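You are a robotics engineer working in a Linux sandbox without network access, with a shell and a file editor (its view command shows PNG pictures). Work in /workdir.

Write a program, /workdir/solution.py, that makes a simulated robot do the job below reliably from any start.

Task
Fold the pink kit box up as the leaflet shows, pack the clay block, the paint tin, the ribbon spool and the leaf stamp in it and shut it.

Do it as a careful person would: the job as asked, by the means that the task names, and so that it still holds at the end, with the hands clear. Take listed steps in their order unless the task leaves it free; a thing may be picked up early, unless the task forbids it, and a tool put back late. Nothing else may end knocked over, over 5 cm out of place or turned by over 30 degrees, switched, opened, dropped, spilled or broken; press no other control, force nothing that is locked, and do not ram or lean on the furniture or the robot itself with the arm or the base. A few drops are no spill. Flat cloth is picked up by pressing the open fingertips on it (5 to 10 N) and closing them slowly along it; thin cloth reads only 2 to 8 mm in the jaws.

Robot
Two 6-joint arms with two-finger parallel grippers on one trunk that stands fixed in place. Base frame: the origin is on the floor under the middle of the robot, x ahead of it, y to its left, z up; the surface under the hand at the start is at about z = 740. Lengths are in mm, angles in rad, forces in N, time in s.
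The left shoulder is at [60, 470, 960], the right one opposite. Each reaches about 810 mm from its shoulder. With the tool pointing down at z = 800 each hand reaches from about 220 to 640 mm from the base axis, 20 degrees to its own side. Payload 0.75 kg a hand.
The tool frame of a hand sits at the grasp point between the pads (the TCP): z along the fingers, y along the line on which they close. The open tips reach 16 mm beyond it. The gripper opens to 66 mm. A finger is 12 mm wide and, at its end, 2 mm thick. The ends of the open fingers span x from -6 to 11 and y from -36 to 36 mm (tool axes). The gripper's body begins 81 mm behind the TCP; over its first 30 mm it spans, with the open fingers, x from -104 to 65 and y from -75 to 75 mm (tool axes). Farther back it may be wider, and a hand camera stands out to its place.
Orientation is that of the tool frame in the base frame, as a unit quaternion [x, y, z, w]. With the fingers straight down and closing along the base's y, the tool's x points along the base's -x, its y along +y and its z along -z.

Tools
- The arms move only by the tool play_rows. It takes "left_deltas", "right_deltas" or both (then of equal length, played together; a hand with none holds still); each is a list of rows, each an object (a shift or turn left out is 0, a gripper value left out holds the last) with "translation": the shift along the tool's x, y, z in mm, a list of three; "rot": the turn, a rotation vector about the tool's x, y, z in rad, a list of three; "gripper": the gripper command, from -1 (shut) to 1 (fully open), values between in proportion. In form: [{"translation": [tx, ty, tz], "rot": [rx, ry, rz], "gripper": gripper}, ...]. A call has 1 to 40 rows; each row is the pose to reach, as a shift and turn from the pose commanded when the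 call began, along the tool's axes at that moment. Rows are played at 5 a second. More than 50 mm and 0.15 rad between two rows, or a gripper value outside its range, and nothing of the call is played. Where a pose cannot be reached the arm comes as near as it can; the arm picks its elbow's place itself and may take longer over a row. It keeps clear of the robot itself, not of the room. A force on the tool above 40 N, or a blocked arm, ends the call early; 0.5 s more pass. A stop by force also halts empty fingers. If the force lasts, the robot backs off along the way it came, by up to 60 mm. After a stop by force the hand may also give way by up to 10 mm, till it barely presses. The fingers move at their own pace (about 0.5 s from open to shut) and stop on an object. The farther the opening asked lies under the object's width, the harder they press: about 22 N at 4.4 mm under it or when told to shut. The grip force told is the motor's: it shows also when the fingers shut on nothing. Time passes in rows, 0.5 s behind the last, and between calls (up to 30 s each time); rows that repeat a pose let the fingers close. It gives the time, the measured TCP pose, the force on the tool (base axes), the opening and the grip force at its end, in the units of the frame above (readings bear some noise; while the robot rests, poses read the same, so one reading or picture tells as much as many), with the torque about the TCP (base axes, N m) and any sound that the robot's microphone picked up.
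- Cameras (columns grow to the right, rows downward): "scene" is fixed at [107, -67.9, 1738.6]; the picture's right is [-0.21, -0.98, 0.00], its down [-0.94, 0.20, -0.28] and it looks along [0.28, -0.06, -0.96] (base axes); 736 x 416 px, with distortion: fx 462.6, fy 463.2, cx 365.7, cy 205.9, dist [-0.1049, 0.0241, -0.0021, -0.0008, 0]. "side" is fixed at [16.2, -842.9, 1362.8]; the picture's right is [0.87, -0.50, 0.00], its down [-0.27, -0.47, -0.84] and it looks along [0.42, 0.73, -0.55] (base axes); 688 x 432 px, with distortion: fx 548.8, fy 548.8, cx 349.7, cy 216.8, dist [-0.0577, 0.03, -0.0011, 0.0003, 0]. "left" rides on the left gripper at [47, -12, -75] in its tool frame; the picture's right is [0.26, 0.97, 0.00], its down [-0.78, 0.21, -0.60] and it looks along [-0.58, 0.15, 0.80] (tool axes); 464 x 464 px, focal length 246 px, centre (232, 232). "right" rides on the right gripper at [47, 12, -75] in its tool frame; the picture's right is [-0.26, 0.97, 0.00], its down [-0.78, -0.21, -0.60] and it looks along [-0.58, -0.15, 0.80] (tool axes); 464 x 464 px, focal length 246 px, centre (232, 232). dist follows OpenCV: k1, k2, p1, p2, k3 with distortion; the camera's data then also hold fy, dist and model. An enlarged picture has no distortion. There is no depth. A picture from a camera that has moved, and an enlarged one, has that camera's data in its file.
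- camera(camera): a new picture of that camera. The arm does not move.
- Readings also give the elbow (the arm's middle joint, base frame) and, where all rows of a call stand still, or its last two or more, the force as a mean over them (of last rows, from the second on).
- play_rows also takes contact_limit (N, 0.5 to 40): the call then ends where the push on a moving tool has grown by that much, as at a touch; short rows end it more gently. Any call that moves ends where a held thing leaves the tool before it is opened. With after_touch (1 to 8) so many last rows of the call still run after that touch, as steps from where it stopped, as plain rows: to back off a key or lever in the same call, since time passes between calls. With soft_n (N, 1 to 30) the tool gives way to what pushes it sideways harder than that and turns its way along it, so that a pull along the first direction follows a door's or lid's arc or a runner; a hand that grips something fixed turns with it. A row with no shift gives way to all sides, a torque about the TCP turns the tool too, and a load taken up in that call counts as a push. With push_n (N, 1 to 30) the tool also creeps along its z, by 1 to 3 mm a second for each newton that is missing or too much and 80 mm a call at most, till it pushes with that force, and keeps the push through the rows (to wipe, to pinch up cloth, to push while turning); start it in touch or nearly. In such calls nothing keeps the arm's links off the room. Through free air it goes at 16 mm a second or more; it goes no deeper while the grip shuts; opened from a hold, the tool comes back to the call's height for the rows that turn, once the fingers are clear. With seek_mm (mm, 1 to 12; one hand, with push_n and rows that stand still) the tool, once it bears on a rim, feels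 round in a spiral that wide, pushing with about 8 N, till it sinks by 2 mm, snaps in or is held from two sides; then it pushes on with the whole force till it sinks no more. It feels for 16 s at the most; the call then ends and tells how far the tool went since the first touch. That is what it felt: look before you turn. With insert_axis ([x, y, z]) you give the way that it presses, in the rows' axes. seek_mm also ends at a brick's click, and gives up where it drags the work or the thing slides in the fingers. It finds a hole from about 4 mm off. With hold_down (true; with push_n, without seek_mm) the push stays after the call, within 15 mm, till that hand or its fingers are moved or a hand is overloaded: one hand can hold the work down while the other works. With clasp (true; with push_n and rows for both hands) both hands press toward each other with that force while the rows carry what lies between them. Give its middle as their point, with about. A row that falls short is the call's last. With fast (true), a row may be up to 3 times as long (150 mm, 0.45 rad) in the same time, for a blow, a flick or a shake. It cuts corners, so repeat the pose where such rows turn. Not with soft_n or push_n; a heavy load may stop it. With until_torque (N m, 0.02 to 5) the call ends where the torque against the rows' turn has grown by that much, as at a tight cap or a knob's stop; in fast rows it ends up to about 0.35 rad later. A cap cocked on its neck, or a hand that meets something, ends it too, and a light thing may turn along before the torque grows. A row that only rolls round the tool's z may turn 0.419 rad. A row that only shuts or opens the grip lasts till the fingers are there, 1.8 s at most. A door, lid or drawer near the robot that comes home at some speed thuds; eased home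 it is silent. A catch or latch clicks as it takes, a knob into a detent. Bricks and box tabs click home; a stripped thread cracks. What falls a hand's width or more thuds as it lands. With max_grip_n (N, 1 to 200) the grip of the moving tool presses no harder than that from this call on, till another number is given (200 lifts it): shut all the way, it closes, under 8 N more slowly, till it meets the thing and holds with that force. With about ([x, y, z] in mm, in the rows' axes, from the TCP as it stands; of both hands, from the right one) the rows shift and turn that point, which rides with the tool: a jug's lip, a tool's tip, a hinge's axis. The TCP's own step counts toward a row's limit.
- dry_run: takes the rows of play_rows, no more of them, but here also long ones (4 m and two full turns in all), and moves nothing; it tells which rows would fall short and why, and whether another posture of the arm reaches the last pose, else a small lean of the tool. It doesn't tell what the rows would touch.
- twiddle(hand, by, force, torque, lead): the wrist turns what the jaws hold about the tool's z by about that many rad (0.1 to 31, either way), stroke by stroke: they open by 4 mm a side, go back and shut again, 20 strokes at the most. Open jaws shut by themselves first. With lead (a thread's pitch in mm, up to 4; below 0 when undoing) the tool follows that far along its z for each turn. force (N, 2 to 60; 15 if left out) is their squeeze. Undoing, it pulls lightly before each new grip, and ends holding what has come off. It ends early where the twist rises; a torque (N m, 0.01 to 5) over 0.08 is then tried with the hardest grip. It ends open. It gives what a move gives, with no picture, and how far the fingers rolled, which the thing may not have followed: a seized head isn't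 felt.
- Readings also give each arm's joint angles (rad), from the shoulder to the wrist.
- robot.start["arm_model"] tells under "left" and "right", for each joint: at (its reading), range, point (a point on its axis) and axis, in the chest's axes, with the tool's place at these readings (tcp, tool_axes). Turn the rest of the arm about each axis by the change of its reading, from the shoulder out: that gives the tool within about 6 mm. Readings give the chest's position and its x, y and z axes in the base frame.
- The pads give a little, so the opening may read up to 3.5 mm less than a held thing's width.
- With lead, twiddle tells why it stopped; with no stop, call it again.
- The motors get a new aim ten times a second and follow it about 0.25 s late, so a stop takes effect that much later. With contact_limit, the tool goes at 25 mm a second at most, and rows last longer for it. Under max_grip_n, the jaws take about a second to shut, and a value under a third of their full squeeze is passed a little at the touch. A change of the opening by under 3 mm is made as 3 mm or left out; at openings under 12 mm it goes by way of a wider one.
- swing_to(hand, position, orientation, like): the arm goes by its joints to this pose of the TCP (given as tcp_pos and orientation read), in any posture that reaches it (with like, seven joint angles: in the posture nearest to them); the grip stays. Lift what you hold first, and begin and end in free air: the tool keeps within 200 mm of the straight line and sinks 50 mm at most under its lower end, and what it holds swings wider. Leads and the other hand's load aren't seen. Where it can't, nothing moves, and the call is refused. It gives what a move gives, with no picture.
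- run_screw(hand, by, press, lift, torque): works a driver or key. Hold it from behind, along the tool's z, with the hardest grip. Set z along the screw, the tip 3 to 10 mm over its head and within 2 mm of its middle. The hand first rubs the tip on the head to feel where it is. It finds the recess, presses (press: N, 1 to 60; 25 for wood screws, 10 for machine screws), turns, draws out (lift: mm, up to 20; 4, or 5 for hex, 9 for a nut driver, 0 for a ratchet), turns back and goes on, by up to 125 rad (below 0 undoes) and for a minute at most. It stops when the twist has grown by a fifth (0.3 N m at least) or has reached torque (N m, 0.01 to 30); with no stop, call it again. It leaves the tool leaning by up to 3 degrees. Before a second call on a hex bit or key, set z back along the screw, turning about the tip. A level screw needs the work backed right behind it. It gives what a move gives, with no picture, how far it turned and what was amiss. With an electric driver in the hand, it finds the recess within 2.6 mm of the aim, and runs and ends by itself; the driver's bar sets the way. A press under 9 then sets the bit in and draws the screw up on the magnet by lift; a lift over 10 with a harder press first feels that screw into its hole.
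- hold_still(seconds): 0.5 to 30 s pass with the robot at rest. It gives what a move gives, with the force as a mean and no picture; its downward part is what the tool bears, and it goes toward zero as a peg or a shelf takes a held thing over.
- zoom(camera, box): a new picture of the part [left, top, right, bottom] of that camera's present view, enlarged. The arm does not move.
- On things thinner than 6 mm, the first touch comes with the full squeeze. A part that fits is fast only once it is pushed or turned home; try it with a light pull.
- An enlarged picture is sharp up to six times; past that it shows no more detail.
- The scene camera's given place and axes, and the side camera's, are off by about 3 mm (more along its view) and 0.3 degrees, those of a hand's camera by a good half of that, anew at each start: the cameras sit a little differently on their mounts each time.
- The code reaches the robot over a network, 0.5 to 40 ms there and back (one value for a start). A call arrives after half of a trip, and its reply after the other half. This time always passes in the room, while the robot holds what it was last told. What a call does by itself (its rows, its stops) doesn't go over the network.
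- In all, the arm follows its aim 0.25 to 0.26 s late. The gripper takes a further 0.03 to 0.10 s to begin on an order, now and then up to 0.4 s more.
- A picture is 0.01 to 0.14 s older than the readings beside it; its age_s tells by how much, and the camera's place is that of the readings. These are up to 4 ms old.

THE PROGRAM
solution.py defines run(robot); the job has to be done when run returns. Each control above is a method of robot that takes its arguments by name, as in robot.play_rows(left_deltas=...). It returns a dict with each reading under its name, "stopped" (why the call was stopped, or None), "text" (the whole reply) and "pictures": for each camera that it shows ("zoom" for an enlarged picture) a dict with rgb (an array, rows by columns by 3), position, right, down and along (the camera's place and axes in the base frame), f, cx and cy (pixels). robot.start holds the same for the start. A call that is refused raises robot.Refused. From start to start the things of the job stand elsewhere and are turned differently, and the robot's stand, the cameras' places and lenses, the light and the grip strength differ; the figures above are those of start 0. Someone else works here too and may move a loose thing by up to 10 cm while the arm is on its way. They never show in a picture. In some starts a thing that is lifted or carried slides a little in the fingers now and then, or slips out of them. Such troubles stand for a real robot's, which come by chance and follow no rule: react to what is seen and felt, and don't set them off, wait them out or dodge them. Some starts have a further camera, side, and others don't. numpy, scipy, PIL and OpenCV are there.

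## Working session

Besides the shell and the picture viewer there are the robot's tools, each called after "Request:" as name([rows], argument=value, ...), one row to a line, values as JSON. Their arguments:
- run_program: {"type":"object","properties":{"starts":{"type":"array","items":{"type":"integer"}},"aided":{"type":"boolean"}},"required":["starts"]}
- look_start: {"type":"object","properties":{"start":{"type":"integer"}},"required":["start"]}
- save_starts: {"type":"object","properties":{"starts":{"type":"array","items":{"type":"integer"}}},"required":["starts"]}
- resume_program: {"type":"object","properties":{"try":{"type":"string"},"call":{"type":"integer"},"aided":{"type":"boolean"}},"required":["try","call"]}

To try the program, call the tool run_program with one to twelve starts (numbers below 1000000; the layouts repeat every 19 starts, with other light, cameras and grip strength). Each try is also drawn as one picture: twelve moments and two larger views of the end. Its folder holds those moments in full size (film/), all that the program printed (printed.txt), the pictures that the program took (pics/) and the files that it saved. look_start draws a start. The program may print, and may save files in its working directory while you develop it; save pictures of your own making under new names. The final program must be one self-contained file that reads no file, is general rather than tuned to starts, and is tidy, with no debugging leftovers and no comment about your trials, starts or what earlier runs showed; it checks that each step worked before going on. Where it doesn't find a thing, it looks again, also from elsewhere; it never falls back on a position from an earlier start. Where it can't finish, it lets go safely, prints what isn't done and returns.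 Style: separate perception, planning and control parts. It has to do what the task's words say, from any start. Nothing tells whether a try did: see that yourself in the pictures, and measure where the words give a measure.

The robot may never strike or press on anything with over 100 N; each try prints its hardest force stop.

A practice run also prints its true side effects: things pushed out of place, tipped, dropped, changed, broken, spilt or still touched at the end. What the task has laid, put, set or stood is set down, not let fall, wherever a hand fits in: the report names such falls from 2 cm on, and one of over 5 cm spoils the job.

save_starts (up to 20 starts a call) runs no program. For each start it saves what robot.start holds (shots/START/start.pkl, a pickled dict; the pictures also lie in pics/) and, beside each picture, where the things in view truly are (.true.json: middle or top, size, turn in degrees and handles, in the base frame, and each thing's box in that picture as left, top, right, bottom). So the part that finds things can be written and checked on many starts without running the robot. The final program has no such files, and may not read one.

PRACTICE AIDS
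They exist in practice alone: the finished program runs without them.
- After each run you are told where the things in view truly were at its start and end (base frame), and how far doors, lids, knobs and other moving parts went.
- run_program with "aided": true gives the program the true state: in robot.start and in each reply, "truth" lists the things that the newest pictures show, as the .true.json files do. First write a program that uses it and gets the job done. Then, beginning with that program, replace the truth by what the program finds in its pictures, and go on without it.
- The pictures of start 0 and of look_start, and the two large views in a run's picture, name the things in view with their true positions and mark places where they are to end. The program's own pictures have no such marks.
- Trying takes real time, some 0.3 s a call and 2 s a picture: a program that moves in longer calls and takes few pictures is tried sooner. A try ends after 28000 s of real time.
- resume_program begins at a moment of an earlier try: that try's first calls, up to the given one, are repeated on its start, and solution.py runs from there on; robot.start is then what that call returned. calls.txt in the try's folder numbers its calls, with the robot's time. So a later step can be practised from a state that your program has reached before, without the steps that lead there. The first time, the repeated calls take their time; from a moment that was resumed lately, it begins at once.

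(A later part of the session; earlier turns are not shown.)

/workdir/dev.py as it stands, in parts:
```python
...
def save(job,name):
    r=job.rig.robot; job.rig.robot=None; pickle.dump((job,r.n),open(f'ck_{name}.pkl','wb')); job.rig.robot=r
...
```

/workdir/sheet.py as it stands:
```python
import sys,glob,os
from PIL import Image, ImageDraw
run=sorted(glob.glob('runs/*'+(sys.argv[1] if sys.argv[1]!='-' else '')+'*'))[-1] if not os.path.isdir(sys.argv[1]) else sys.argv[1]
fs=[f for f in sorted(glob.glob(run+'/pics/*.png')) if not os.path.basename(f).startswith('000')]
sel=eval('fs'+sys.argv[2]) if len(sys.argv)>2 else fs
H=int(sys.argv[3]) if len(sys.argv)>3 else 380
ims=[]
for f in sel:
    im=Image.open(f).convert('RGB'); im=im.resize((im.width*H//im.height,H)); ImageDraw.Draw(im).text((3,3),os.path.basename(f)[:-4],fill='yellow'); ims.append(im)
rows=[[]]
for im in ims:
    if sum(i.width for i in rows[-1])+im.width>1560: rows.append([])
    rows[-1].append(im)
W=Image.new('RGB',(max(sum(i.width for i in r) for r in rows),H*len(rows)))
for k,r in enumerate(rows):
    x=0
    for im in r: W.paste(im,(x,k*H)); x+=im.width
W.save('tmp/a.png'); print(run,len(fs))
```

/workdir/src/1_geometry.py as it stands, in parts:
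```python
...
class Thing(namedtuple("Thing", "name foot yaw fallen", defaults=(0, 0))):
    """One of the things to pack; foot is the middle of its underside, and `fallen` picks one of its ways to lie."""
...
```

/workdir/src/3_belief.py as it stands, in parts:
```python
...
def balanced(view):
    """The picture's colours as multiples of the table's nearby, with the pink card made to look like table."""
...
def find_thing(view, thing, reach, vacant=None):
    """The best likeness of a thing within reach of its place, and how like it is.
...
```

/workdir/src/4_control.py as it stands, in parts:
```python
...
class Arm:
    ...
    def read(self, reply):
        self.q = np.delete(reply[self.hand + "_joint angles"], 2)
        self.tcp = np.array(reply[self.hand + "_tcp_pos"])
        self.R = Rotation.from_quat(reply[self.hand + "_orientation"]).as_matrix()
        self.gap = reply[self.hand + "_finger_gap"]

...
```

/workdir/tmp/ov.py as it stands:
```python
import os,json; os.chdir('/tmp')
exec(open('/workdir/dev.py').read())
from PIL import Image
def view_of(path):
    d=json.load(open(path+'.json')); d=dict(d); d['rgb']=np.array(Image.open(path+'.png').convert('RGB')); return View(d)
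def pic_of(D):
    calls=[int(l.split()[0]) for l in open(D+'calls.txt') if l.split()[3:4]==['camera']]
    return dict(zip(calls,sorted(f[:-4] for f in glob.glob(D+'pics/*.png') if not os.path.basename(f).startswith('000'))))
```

```bash
cd /workdir && python3 sheet.py runs/083_start133 '[-39:-30]' 400; cat runs/083_start133/printed.txt | head -3; sed -n 170,323p src/1_geometry.py
```

```text
runs/083_start133 137
folding the left-hand wing: a move ended early: stopped in row 1 (left hand): the force on the tool passed its limit at 40 N (the readings are from after the stop); the commanded pose is now the measured one
packing the things: the ribbon spool is not where it was seen
packing the things: the ribbon spool is not where it was seen
        return Panel(parent, np.array([*hinge, CARD / 2]), np.array([*outward, 0.0]), np.array(outline, float))

    panels = {
        "base": panel(None, (0, 0), (1, 0), across([(91.5, 86.5), (-91.5, 86.5)])),
        "front": panel("base", (91.5, 0), (1, 0), across([(140, 88), (98, 88), (91.5, 86.5)])),
        "top": panel("front", (140, 0), (1, 0), across([(147, 84.5), (140, 84.5)])),
        "inner": panel("top", (147, 0), (1, 0), across([(193, 29.5), (196, 31.5), (196, 62), (193, 64),
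                                                        (193, 81), (147, 84)])),
        "back": panel("base", (-91.5, 0), (-1, 0), across([(-91.5, 86.5), (-140, 86.5)])),
        "lid": panel("back", (-140, 0), (-1, 0), across([(-140, 83), (-312.5, 83)])),
        "flap": panel("lid", (-312.5, 0), (-1, 0), across([(-312.5, 80), (-352.5, 68)])),
    }
    pairs = [
        ("side", "base", (0, 86.5), (0, 1), [(-88.5, 86.5), (88.5, 86.5), (88.5, 134.5), (-88.5, 134.5)]),
        ("front ear", "side", (88.5, 110), (1, 0),
         [(88.5, 90), (148.5, 90), (148.5, 123), (128, 133), (88.5, 133)]),
        ("back ear", "side", (-88.5, 110), (-1, 0),
         [(-88.5, 90), (-88.5, 133), (-123.5, 133), (-143.5, 123), (-143.5, 90)]),
        ("wing", "lid", (-226, 82.5), (0, 1), [(-146, 82.5), (-147, 91), (-152, 99), (-162, 108), (-176, 117),
                                               (-190, 123.5), (-290, 124), (-306, 82.5)]),
    ]
    for (name, parent, hinge, outward, outline), (mark, sign) in itertools.product(pairs, SIGN.items()):
        panels[name + mark] = panel(parent + mark if parent == "side" else parent, np.multiply(hinge, (1, sign)),
                                    np.multiply(outward, (1, sign)), np.multiply(outline, (1, sign)))
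    return panels


PANELS = box_panels()


class Box:
    """Where the box lies and how far each crease is bent."""

    def __init__(self, x, y, yaw, angles=None):
        self.x, self.y, self.yaw = x, y, yaw
        self.angles = {name: 0.0 for name in PANELS} | (angles or {})
        self.R = turn(UP, yaw)
        self.origin = np.array([x, y, TABLE_Z])
        self.u, self.v = self.R[:, 0], self.R[:, 1]

    def bent(self, angles):
        return Box(self.x, self.y, self.yaw, self.angles | angles)

    def moved(self, x, y, yaw):
        return Box(x, y, yaw, self.angles)

    def at(self, u, v, z=0.0):
        return self.origin + self.R @ [u, v, z]

    def local(self, points):
        return (points - self.origin) @ self.R

    def frames(self):
        """For each panel (R, t), which take a point of the flat blank to the room."""
        frames = {}
        for name, panel in PANELS.items():
            R, t = frames.get(panel.parent, (self.R, self.origin))
            bend = turn([panel.outward[1], -panel.outward[0], 0], self.angles[name])
            frames[name] = (R @ bend, t + R @ (panel.hinge - bend @ panel.hinge))
        return frames

    def outlines(self):
        return {name: np.c_[PANELS[name].outline, np.full(len(PANELS[name].outline), CARD / 2)] @ R.T + t
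                for name, (R, t) in self.frames().items()}

    def crease(self, name):
        """The middle of a panel's hinge, the way out of it when flat, and the way that it folds."""
        panel = PANELS[name]
        R, t = self.frames()[panel.parent]
        return R @ panel.hinge + t, R @ panel.outward, R[:, 2]

    def floor(self, point):
        """The level on which a thing lies here: the card or the table."""
        cloud = self.cloud()
        flat = cloud[cloud[:, 2] < TABLE_Z + CARD]
        return TABLE_Z + CARD * (cdist([point[:2]], flat[:, :2]).min() < 8)

    def room_left(self, thing):
        """How far a thing stays inside the part of the tray that the lid's wings and flap leave free."""
        u, v, _ = self.local(thing.cloud()).T
        return min(u.min() + 87, 73 - u.max(), 80 - np.abs(v).max())

    def cloud(self):
        return np.vstack([SURFACES[name] @ R.T + t for name, (R, t) in self.frames().items()])


def gaps_to(points, spots):
    """How far each spot is from the nearest of the points, seen from above."""
    return cKDTree(np.vstack([points, [[0, 0, 0]]])[:, :2]).query(np.array(spots)[..., :2])[0]


def box_on_table(along, across, yaw, folds=None):
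    return Box(*on_table(along, across)[:2], yaw, folds)


def twist_to(box, goal):
    return (goal.yaw - box.yaw + 180) % 360 - 180


def between(box, goal, part):
    return box.moved(*(box.origin + part * (goal.origin - box.origin))[:2], box.yaw + part * twist_to(box, goal))


def surface_samples(outline, spacing=9.0):
    low, high = outline.min(0), outline.max(0)
    grid = itertools.product(*(np.r_[a, steps(a, b, spacing)] for a, b in zip(low, high)))
    polygon = outline.astype(np.float32)
    return np.array([(u, v, CARD / 2) for u, v in grid if cv2.pointPolygonTest(polygon, (u, v), True) > -4])


SURFACES = {name: surface_samples(panel.outline) for name, panel in PANELS.items()}

# ---- the things to pack: size, the grip that each takes, and its top as patches of colour.
# A patch is (shape, length, width, sideways offset, colour as a multiple of the table's).

WHITE, BLUE, YELLOW = (2.3, 2.0, 2.3), (0.72, 0.8, 1.4), (2.4, 1.7, 0.3)
Kind = namedtuple("Kind", "size round grip patches")
KINDS = {
    "clay block": Kind((75, 50, 18), False, 6, [("box", 75, 50, 0, WHITE), ("box", 75, 9, 20.5, BLUE)]),
    "paint tin": Kind((46, 46, 19), True, 12, [("oval", 46, 46, 0, BLUE), ("oval", 35, 35, 0, WHITE)]),
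    "ribbon spool": Kind((52, 52, 18), True, 8, [("oval", 52, 52, 0, WHITE), ("oval", 48, 48, 0, YELLOW)]),
    "leaf stamp": Kind((50, 34, 19), False, 12, [("box", 50, 34, 0, (2.0, 1.55, 1.3)),
                                                 ("oval", 37, 20, 0, (0.9, 1.2, 0.85))]),
}


def ways_to_lie(kind):
    """A thing the right way up, and then as it may lie after a fall, when it is known by its outline alone."""
    length, width, height = kind.size
    return [kind] + [kind._replace(size=size, patches=[("oval" if kind.round else "box", *size[:2], 0, WHITE)])
                     for size in ((length, width, height), (length, height, width)) if size[2] < 40]


class Thing(namedtuple("Thing", "name foot yaw fallen", defaults=(0, 0))):
    """One of the things to pack; foot is the middle of its underside, and `fallen` picks one of its ways to lie."""

    @property
    def kind(self):
        return ways_to_lie(KINDS[self.name])[self.fallen]

    @property
    def radius(self):
        length, width, _ = self.kind.size
        return (length if self.kind.round else np.hypot(length, width)) / 2

    def cloud(self):
        length, width, height = self.kind.size
        angles = np.linspace(0, 2 * np.pi, 32, endpoint=False)
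        rim = np.c_[np.cos(angles), np.sin(angles)]
        if not self.kind.round:
            rim /= np.abs(rim).max(1, keepdims=True)
        local = np.vstack([np.c_[rim * scale * [length / 2, width / 2], np.full(len(rim), z)]
                           for scale, z in ((1, 3), (1, height / 2), (1, height), (0.5, height))])
        return self.foot + local @ turn(UP, self.yaw).T
```

View /workdir/tmp/a.png

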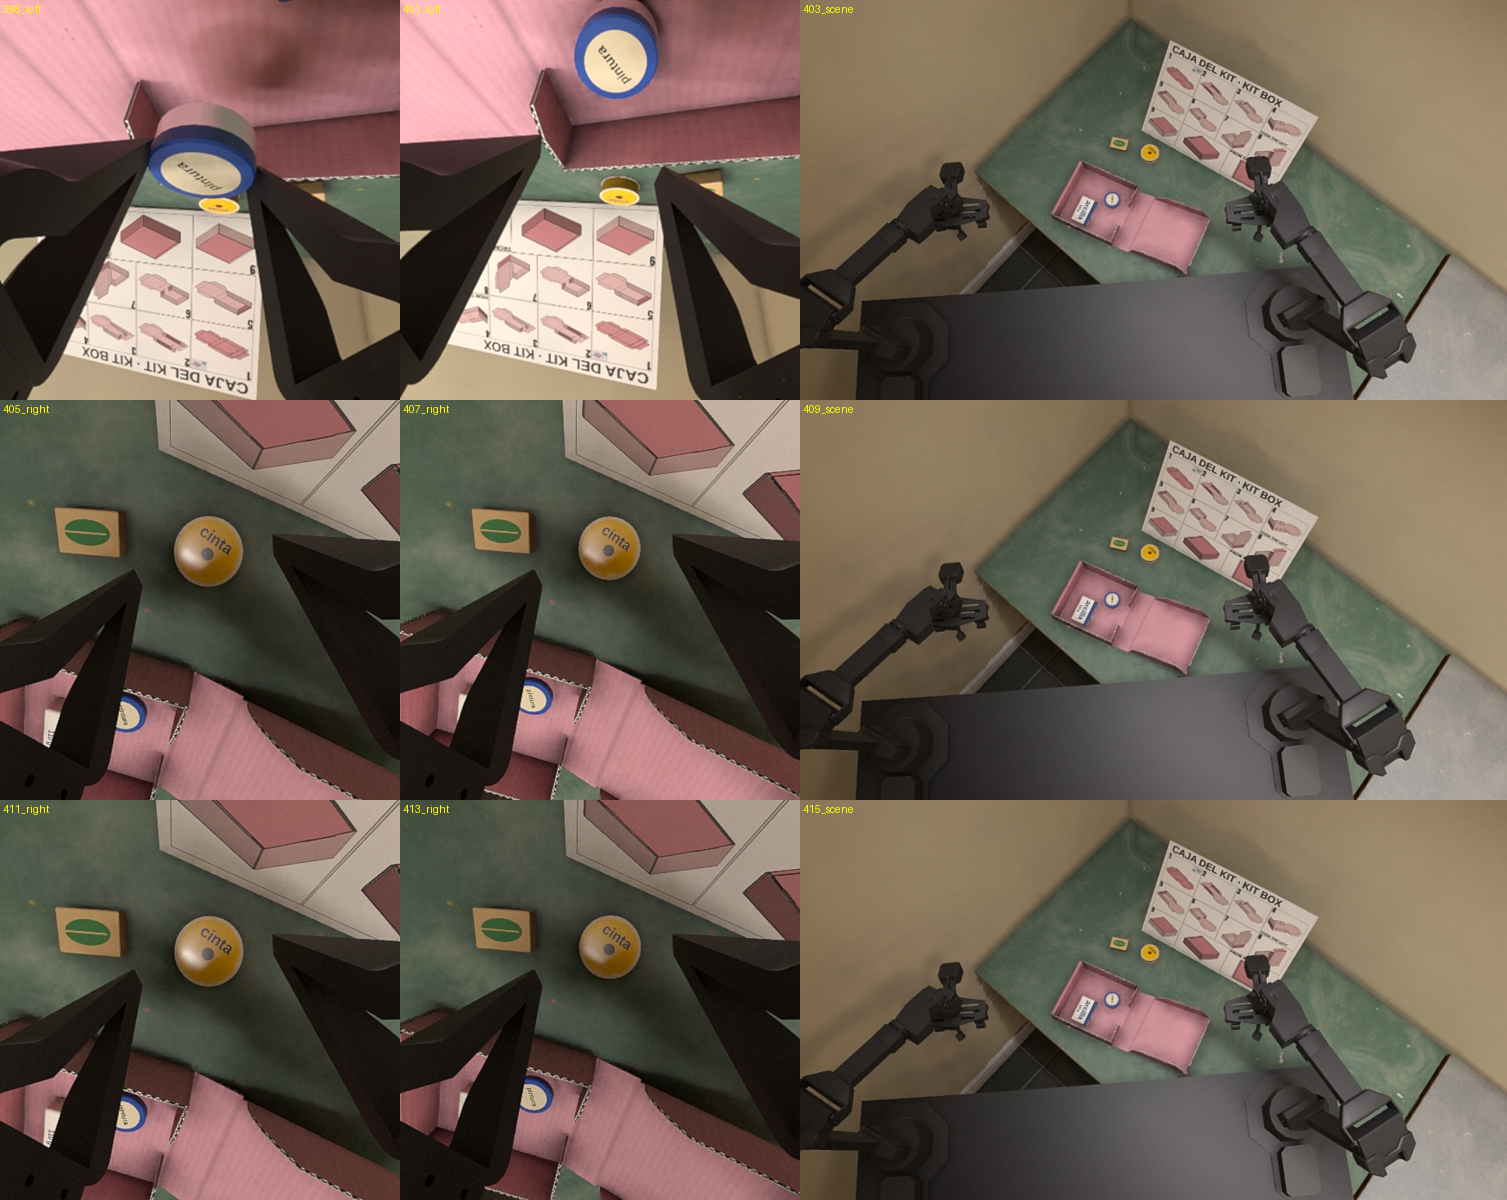

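```bash
cd /workdir && head -30 dev.py && cat > tmp/t133.py <<'E'
exec(open('/workdir/tmp/ov.py').read())
D='/workdir/runs/083_start133/pics/'
v=view_of(D+'405_right')
t=Thing('ribbon spool',np.array([555,-169,740.]))
for reach in (25,50):
    s,l=find_thing(v,t,reach); print(s,l)
c=balanced(v)
out=np.hstack([v.rgb,np.clip(c*90,0,255).astype(np.uint8),np.dstack([v.pink*255,v.green*255,v.pink*0]).astype(np.uint8)])
Image.fromarray(out).save('/workdir/tmp/a.png')
E
python3 tmp/t133.py
```

```text
"""development harness: runs stages of the job from src/, with checkpoints and comparisons with the truth"""
import glob,pickle,copy,os,sys,time,traceback,types
M=types.ModuleType('job'); sys.modules['job']=M
exec(compile(''.join(open(f).read() for f in sorted(glob.glob('/workdir/src/[1-9]*.py'))),'ALL','exec'),M.__dict__)
globals().update({k:v for k,v in M.__dict__.items() if not k.startswith('__')})
np.set_printoptions(precision=1,suppress=True,linewidth=220)
TN={'side-':'left side','side+':'right side','front ear-':'left front ear','front ear+':'right front ear','back ear-':'left back ear','back ear+':'right back ear','front':'front wall','top':'wall top','inner':'inner wall','back':'back wall','lid':'lid','wing-':'left lid wing','wing+':'right lid wing','flap':'lid flap'}
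class Proxy:
    def __init__(s,r,n=0): s.r=r; s.n=n; s.start=r.start; s.Refused=r.Refused; s.truth={}; s.time=0; s.note(r.start); s.log=open('log.txt','a')
    def note(s,rep):
        for t in rep.get('truth') or []: s.truth[t['name']]=t
        s.time=rep.get('time',s.time); s.last=rep
    def __getattr__(s,k):
        def f(*a,**kw):
            s.n+=1; rep=getattr(s.r,k)(*a,**kw); s.note(rep)
            for l in rep.get('text','').split('\n'):
                if l.startswith('heard'): (L if 'click' in l else print)('   [%d] %s'%(s.n,l[:110]))
            return rep
        return f
def L(*a): print(*a,file=open('log.txt','a'))
def st(p): return np.array([p@ALONG,p@ACROSS])
def tr(r,k): return r.truth.get('pink kit box '+TN.get(k,'-'),{}).get('now',np.nan)
SEEN={}
def state(job,tag=''):
    r=job.rig.robot; b=job.box; t=r.truth.get('pink kit box'); e=''
    if t: e='err %s'%np.r_[b.origin[:2]-t['centre'][:2],(b.yaw+90-t['yaw']+180)%360-180]
    (L if QUIET else print)(tag,'#%d t=%.0f'%(r.n,r.time),'box',st(b.origin),'%.1f'%b.yaw,e,' '.join('%s=%.0f/%.0f'%(k.replace(' ear','E'),a,tr(r,k)) for k,a in b.angles.items() if (abs(a)>1 or abs(tr(r,k))>2) and (abs(a-SEEN.get(k,(0,0))[0])>2 or abs(tr(r,k)-SEEN.get(k,(0,0))[1])>2)))
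    SEEN.update({k:(a,tr(r,k)) for k,a in b.angles.items()})
def save(job,name):
    r=job.rig.robot; job.rig.robot=None; pickle.dump((job,r.n),open(f'ck_{name}.pkl','wb')); job.rig.robot=r
Thing(name='ribbon spool', foot=array([ 552., -170.,  740.]), yaw=0, fallen=0) 0.47892705
Thing(name='ribbon spool', foot=array([ 552., -170.,  740.]), yaw=0, fallen=0) 0.47892705
```

View /workdir/tmp/a.png

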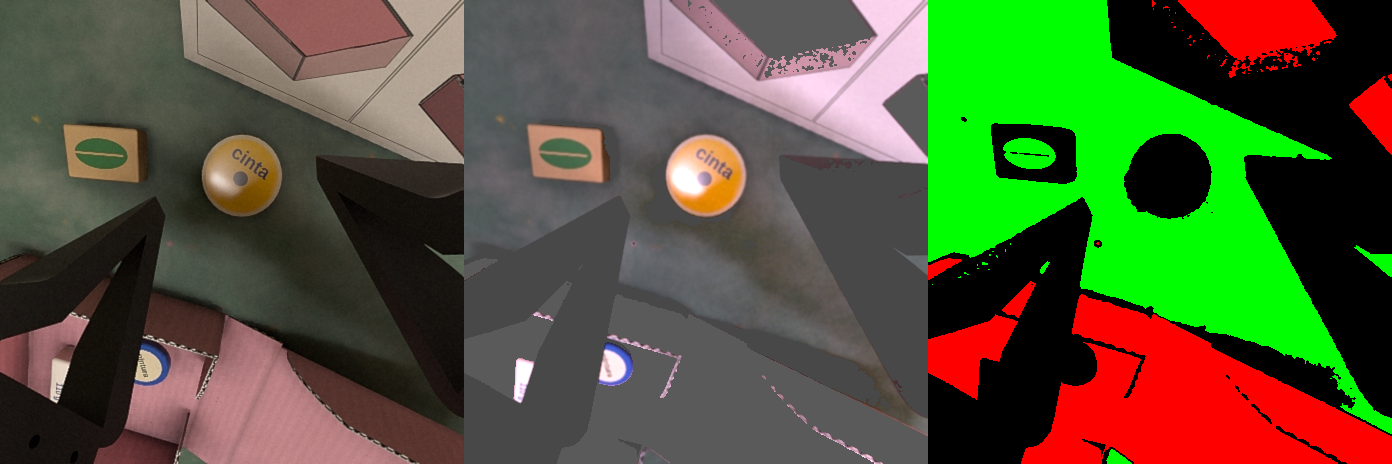

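```bash
cd /workdir && python3 - <<'E'
import glob,os
fs=[os.path.basename(f)[:-4] for f in sorted(glob.glob('runs/083_start144/pics/*.png'))]
print(len(fs)); print(' '.join(f'{i-len(fs)}:{f}' for i,f in enumerate(fs) if i>len(fs)-85))
E
python3 sheet.py runs/083_start144 '[-62:-50]' 380
```

```text
157
-84:317_right -83:320_left -82:321_right -81:325_scene -80:328_right -79:335_left -78:336_right -77:339_scene -76:342_left -75:346_left -74:350_left -73:351_right -72:354_scene -71:357_right -70:361_right -69:365_left -68:366_right -67:369_scene -66:372_right -65:376_right -64:380_left -63:381_right -62:384_scene -61:386_left -60:390_scene -59:393_right -58:400_left -57:401_right -56:404_scene -55:406_left -54:413_left -53:416_scene -52:418_left -51:424_left -50:427_left -49:429_scene -48:431_left -47:437_left -46:441_left -45:443_scene -44:445_left -43:452_left -42:456_left -41:458_scene -40:460_left -39:466_left -38:470_left -37:472_scene -36:474_left -35:480_left -34:484_left -33:486_scene -32:488_left -31:494_left -30:498_left -29:500_scene -28:502_left -27:508_left -26:512_left -25:514_scene -24:516_left -23:522_left -22:526_left -21:528_scene -20:530_left -19:536_left -18:540_left -17:542_scene -16:544_left -15:550_left -14:554_left -13:556_scene -12:558_left -11:564_left -10:568_left -9:570_scene -8:572_left -7:578_left -6:582_left -5:584_scene -4:586_left -3:592_left -2:596_left -1:598_scene
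runs/083_start144 153
```

View /workdir/tmp/a.png

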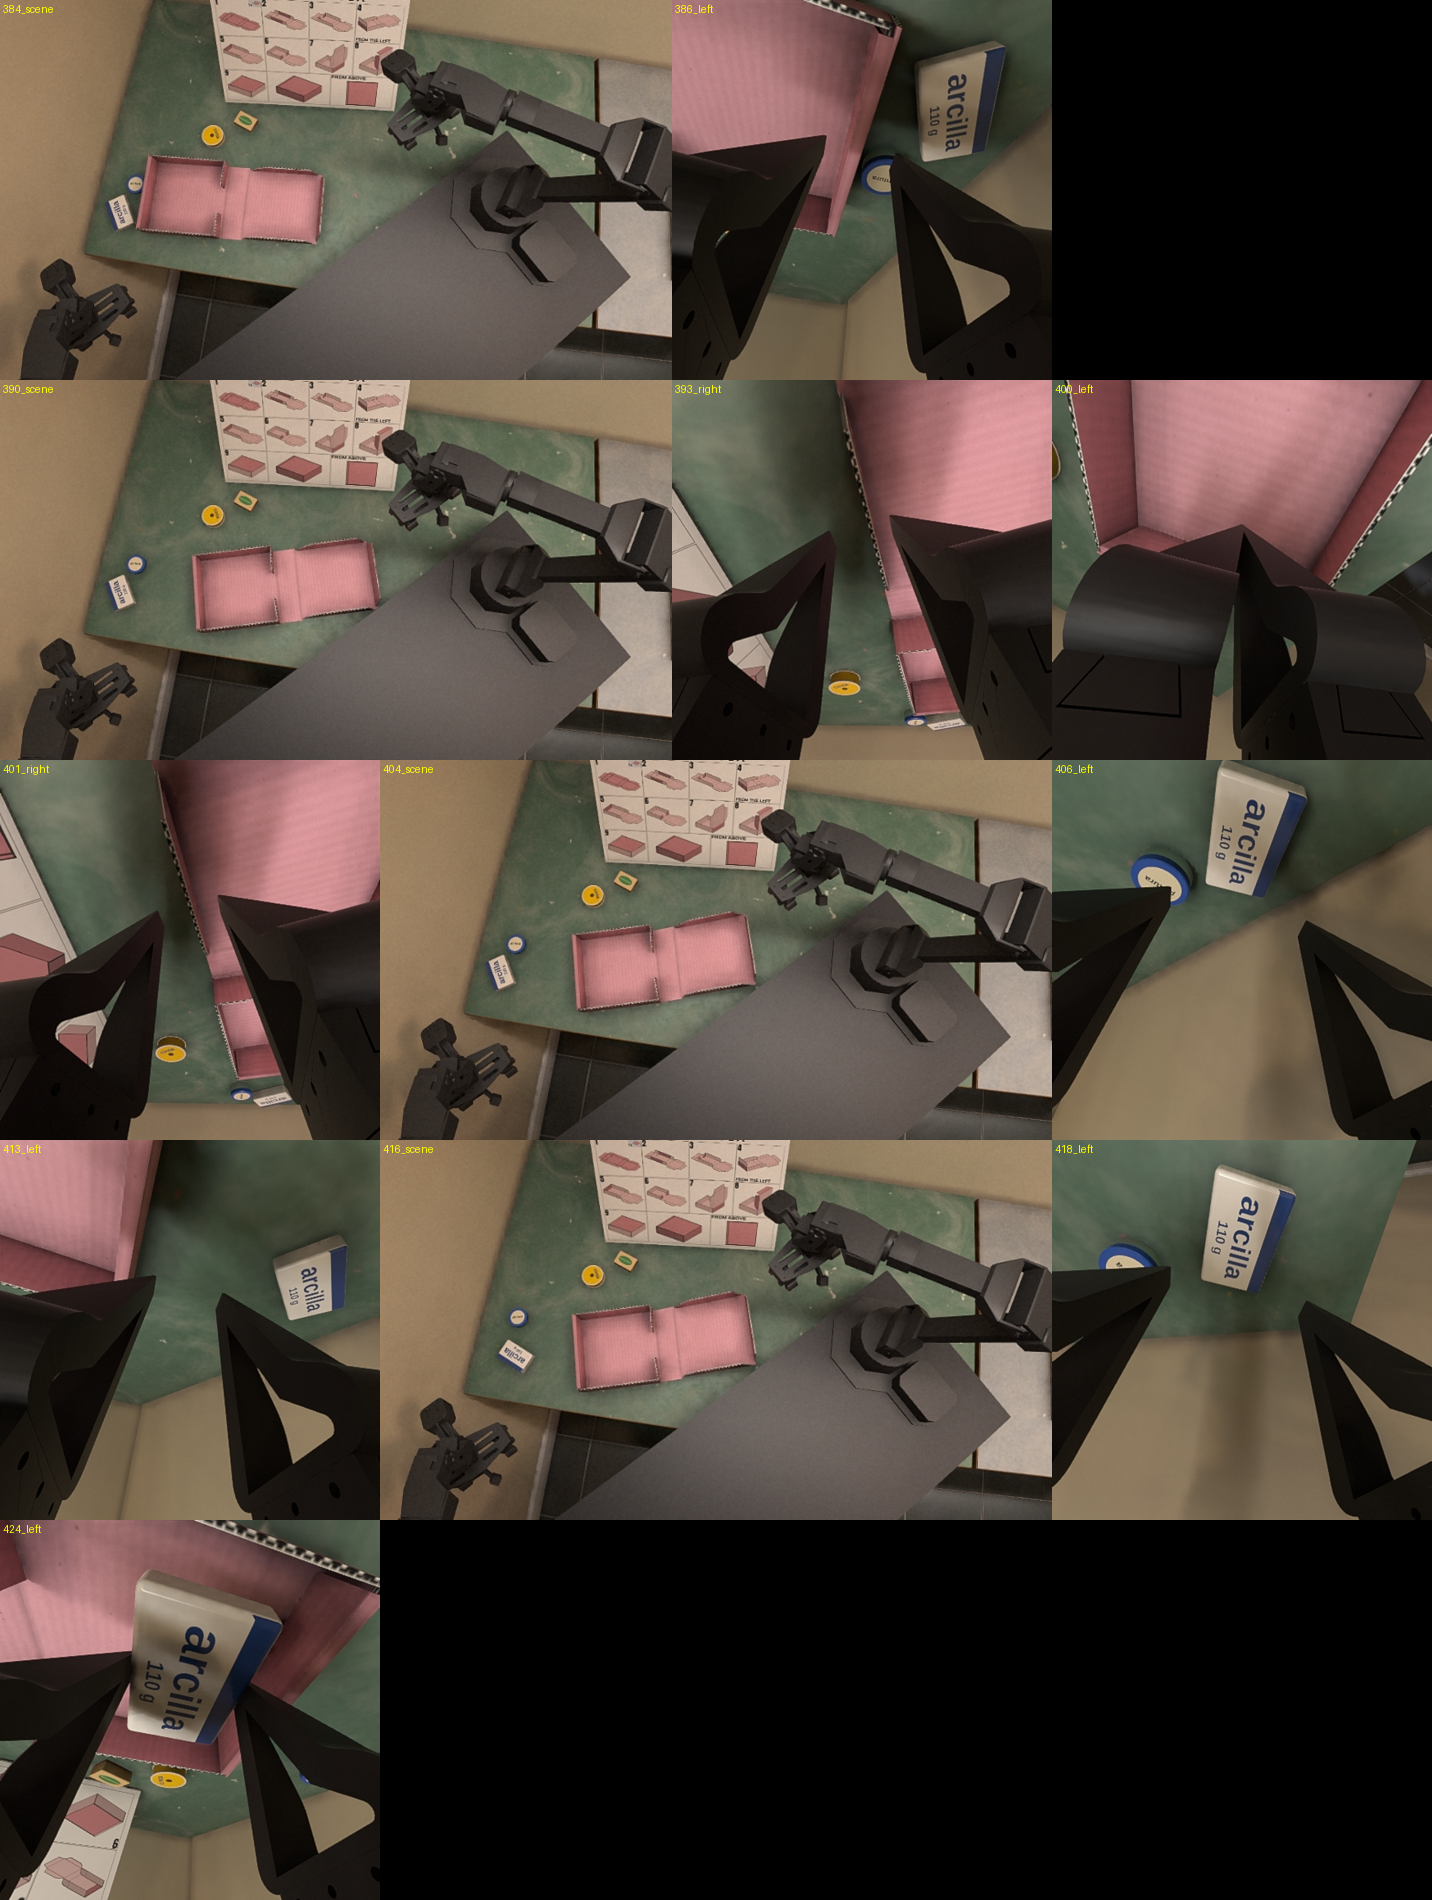

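```bash
cd /workdir && python3 sheet.py runs/083_start144 '[-50:-41]' 420
```

```text
runs/083_start144 153
```

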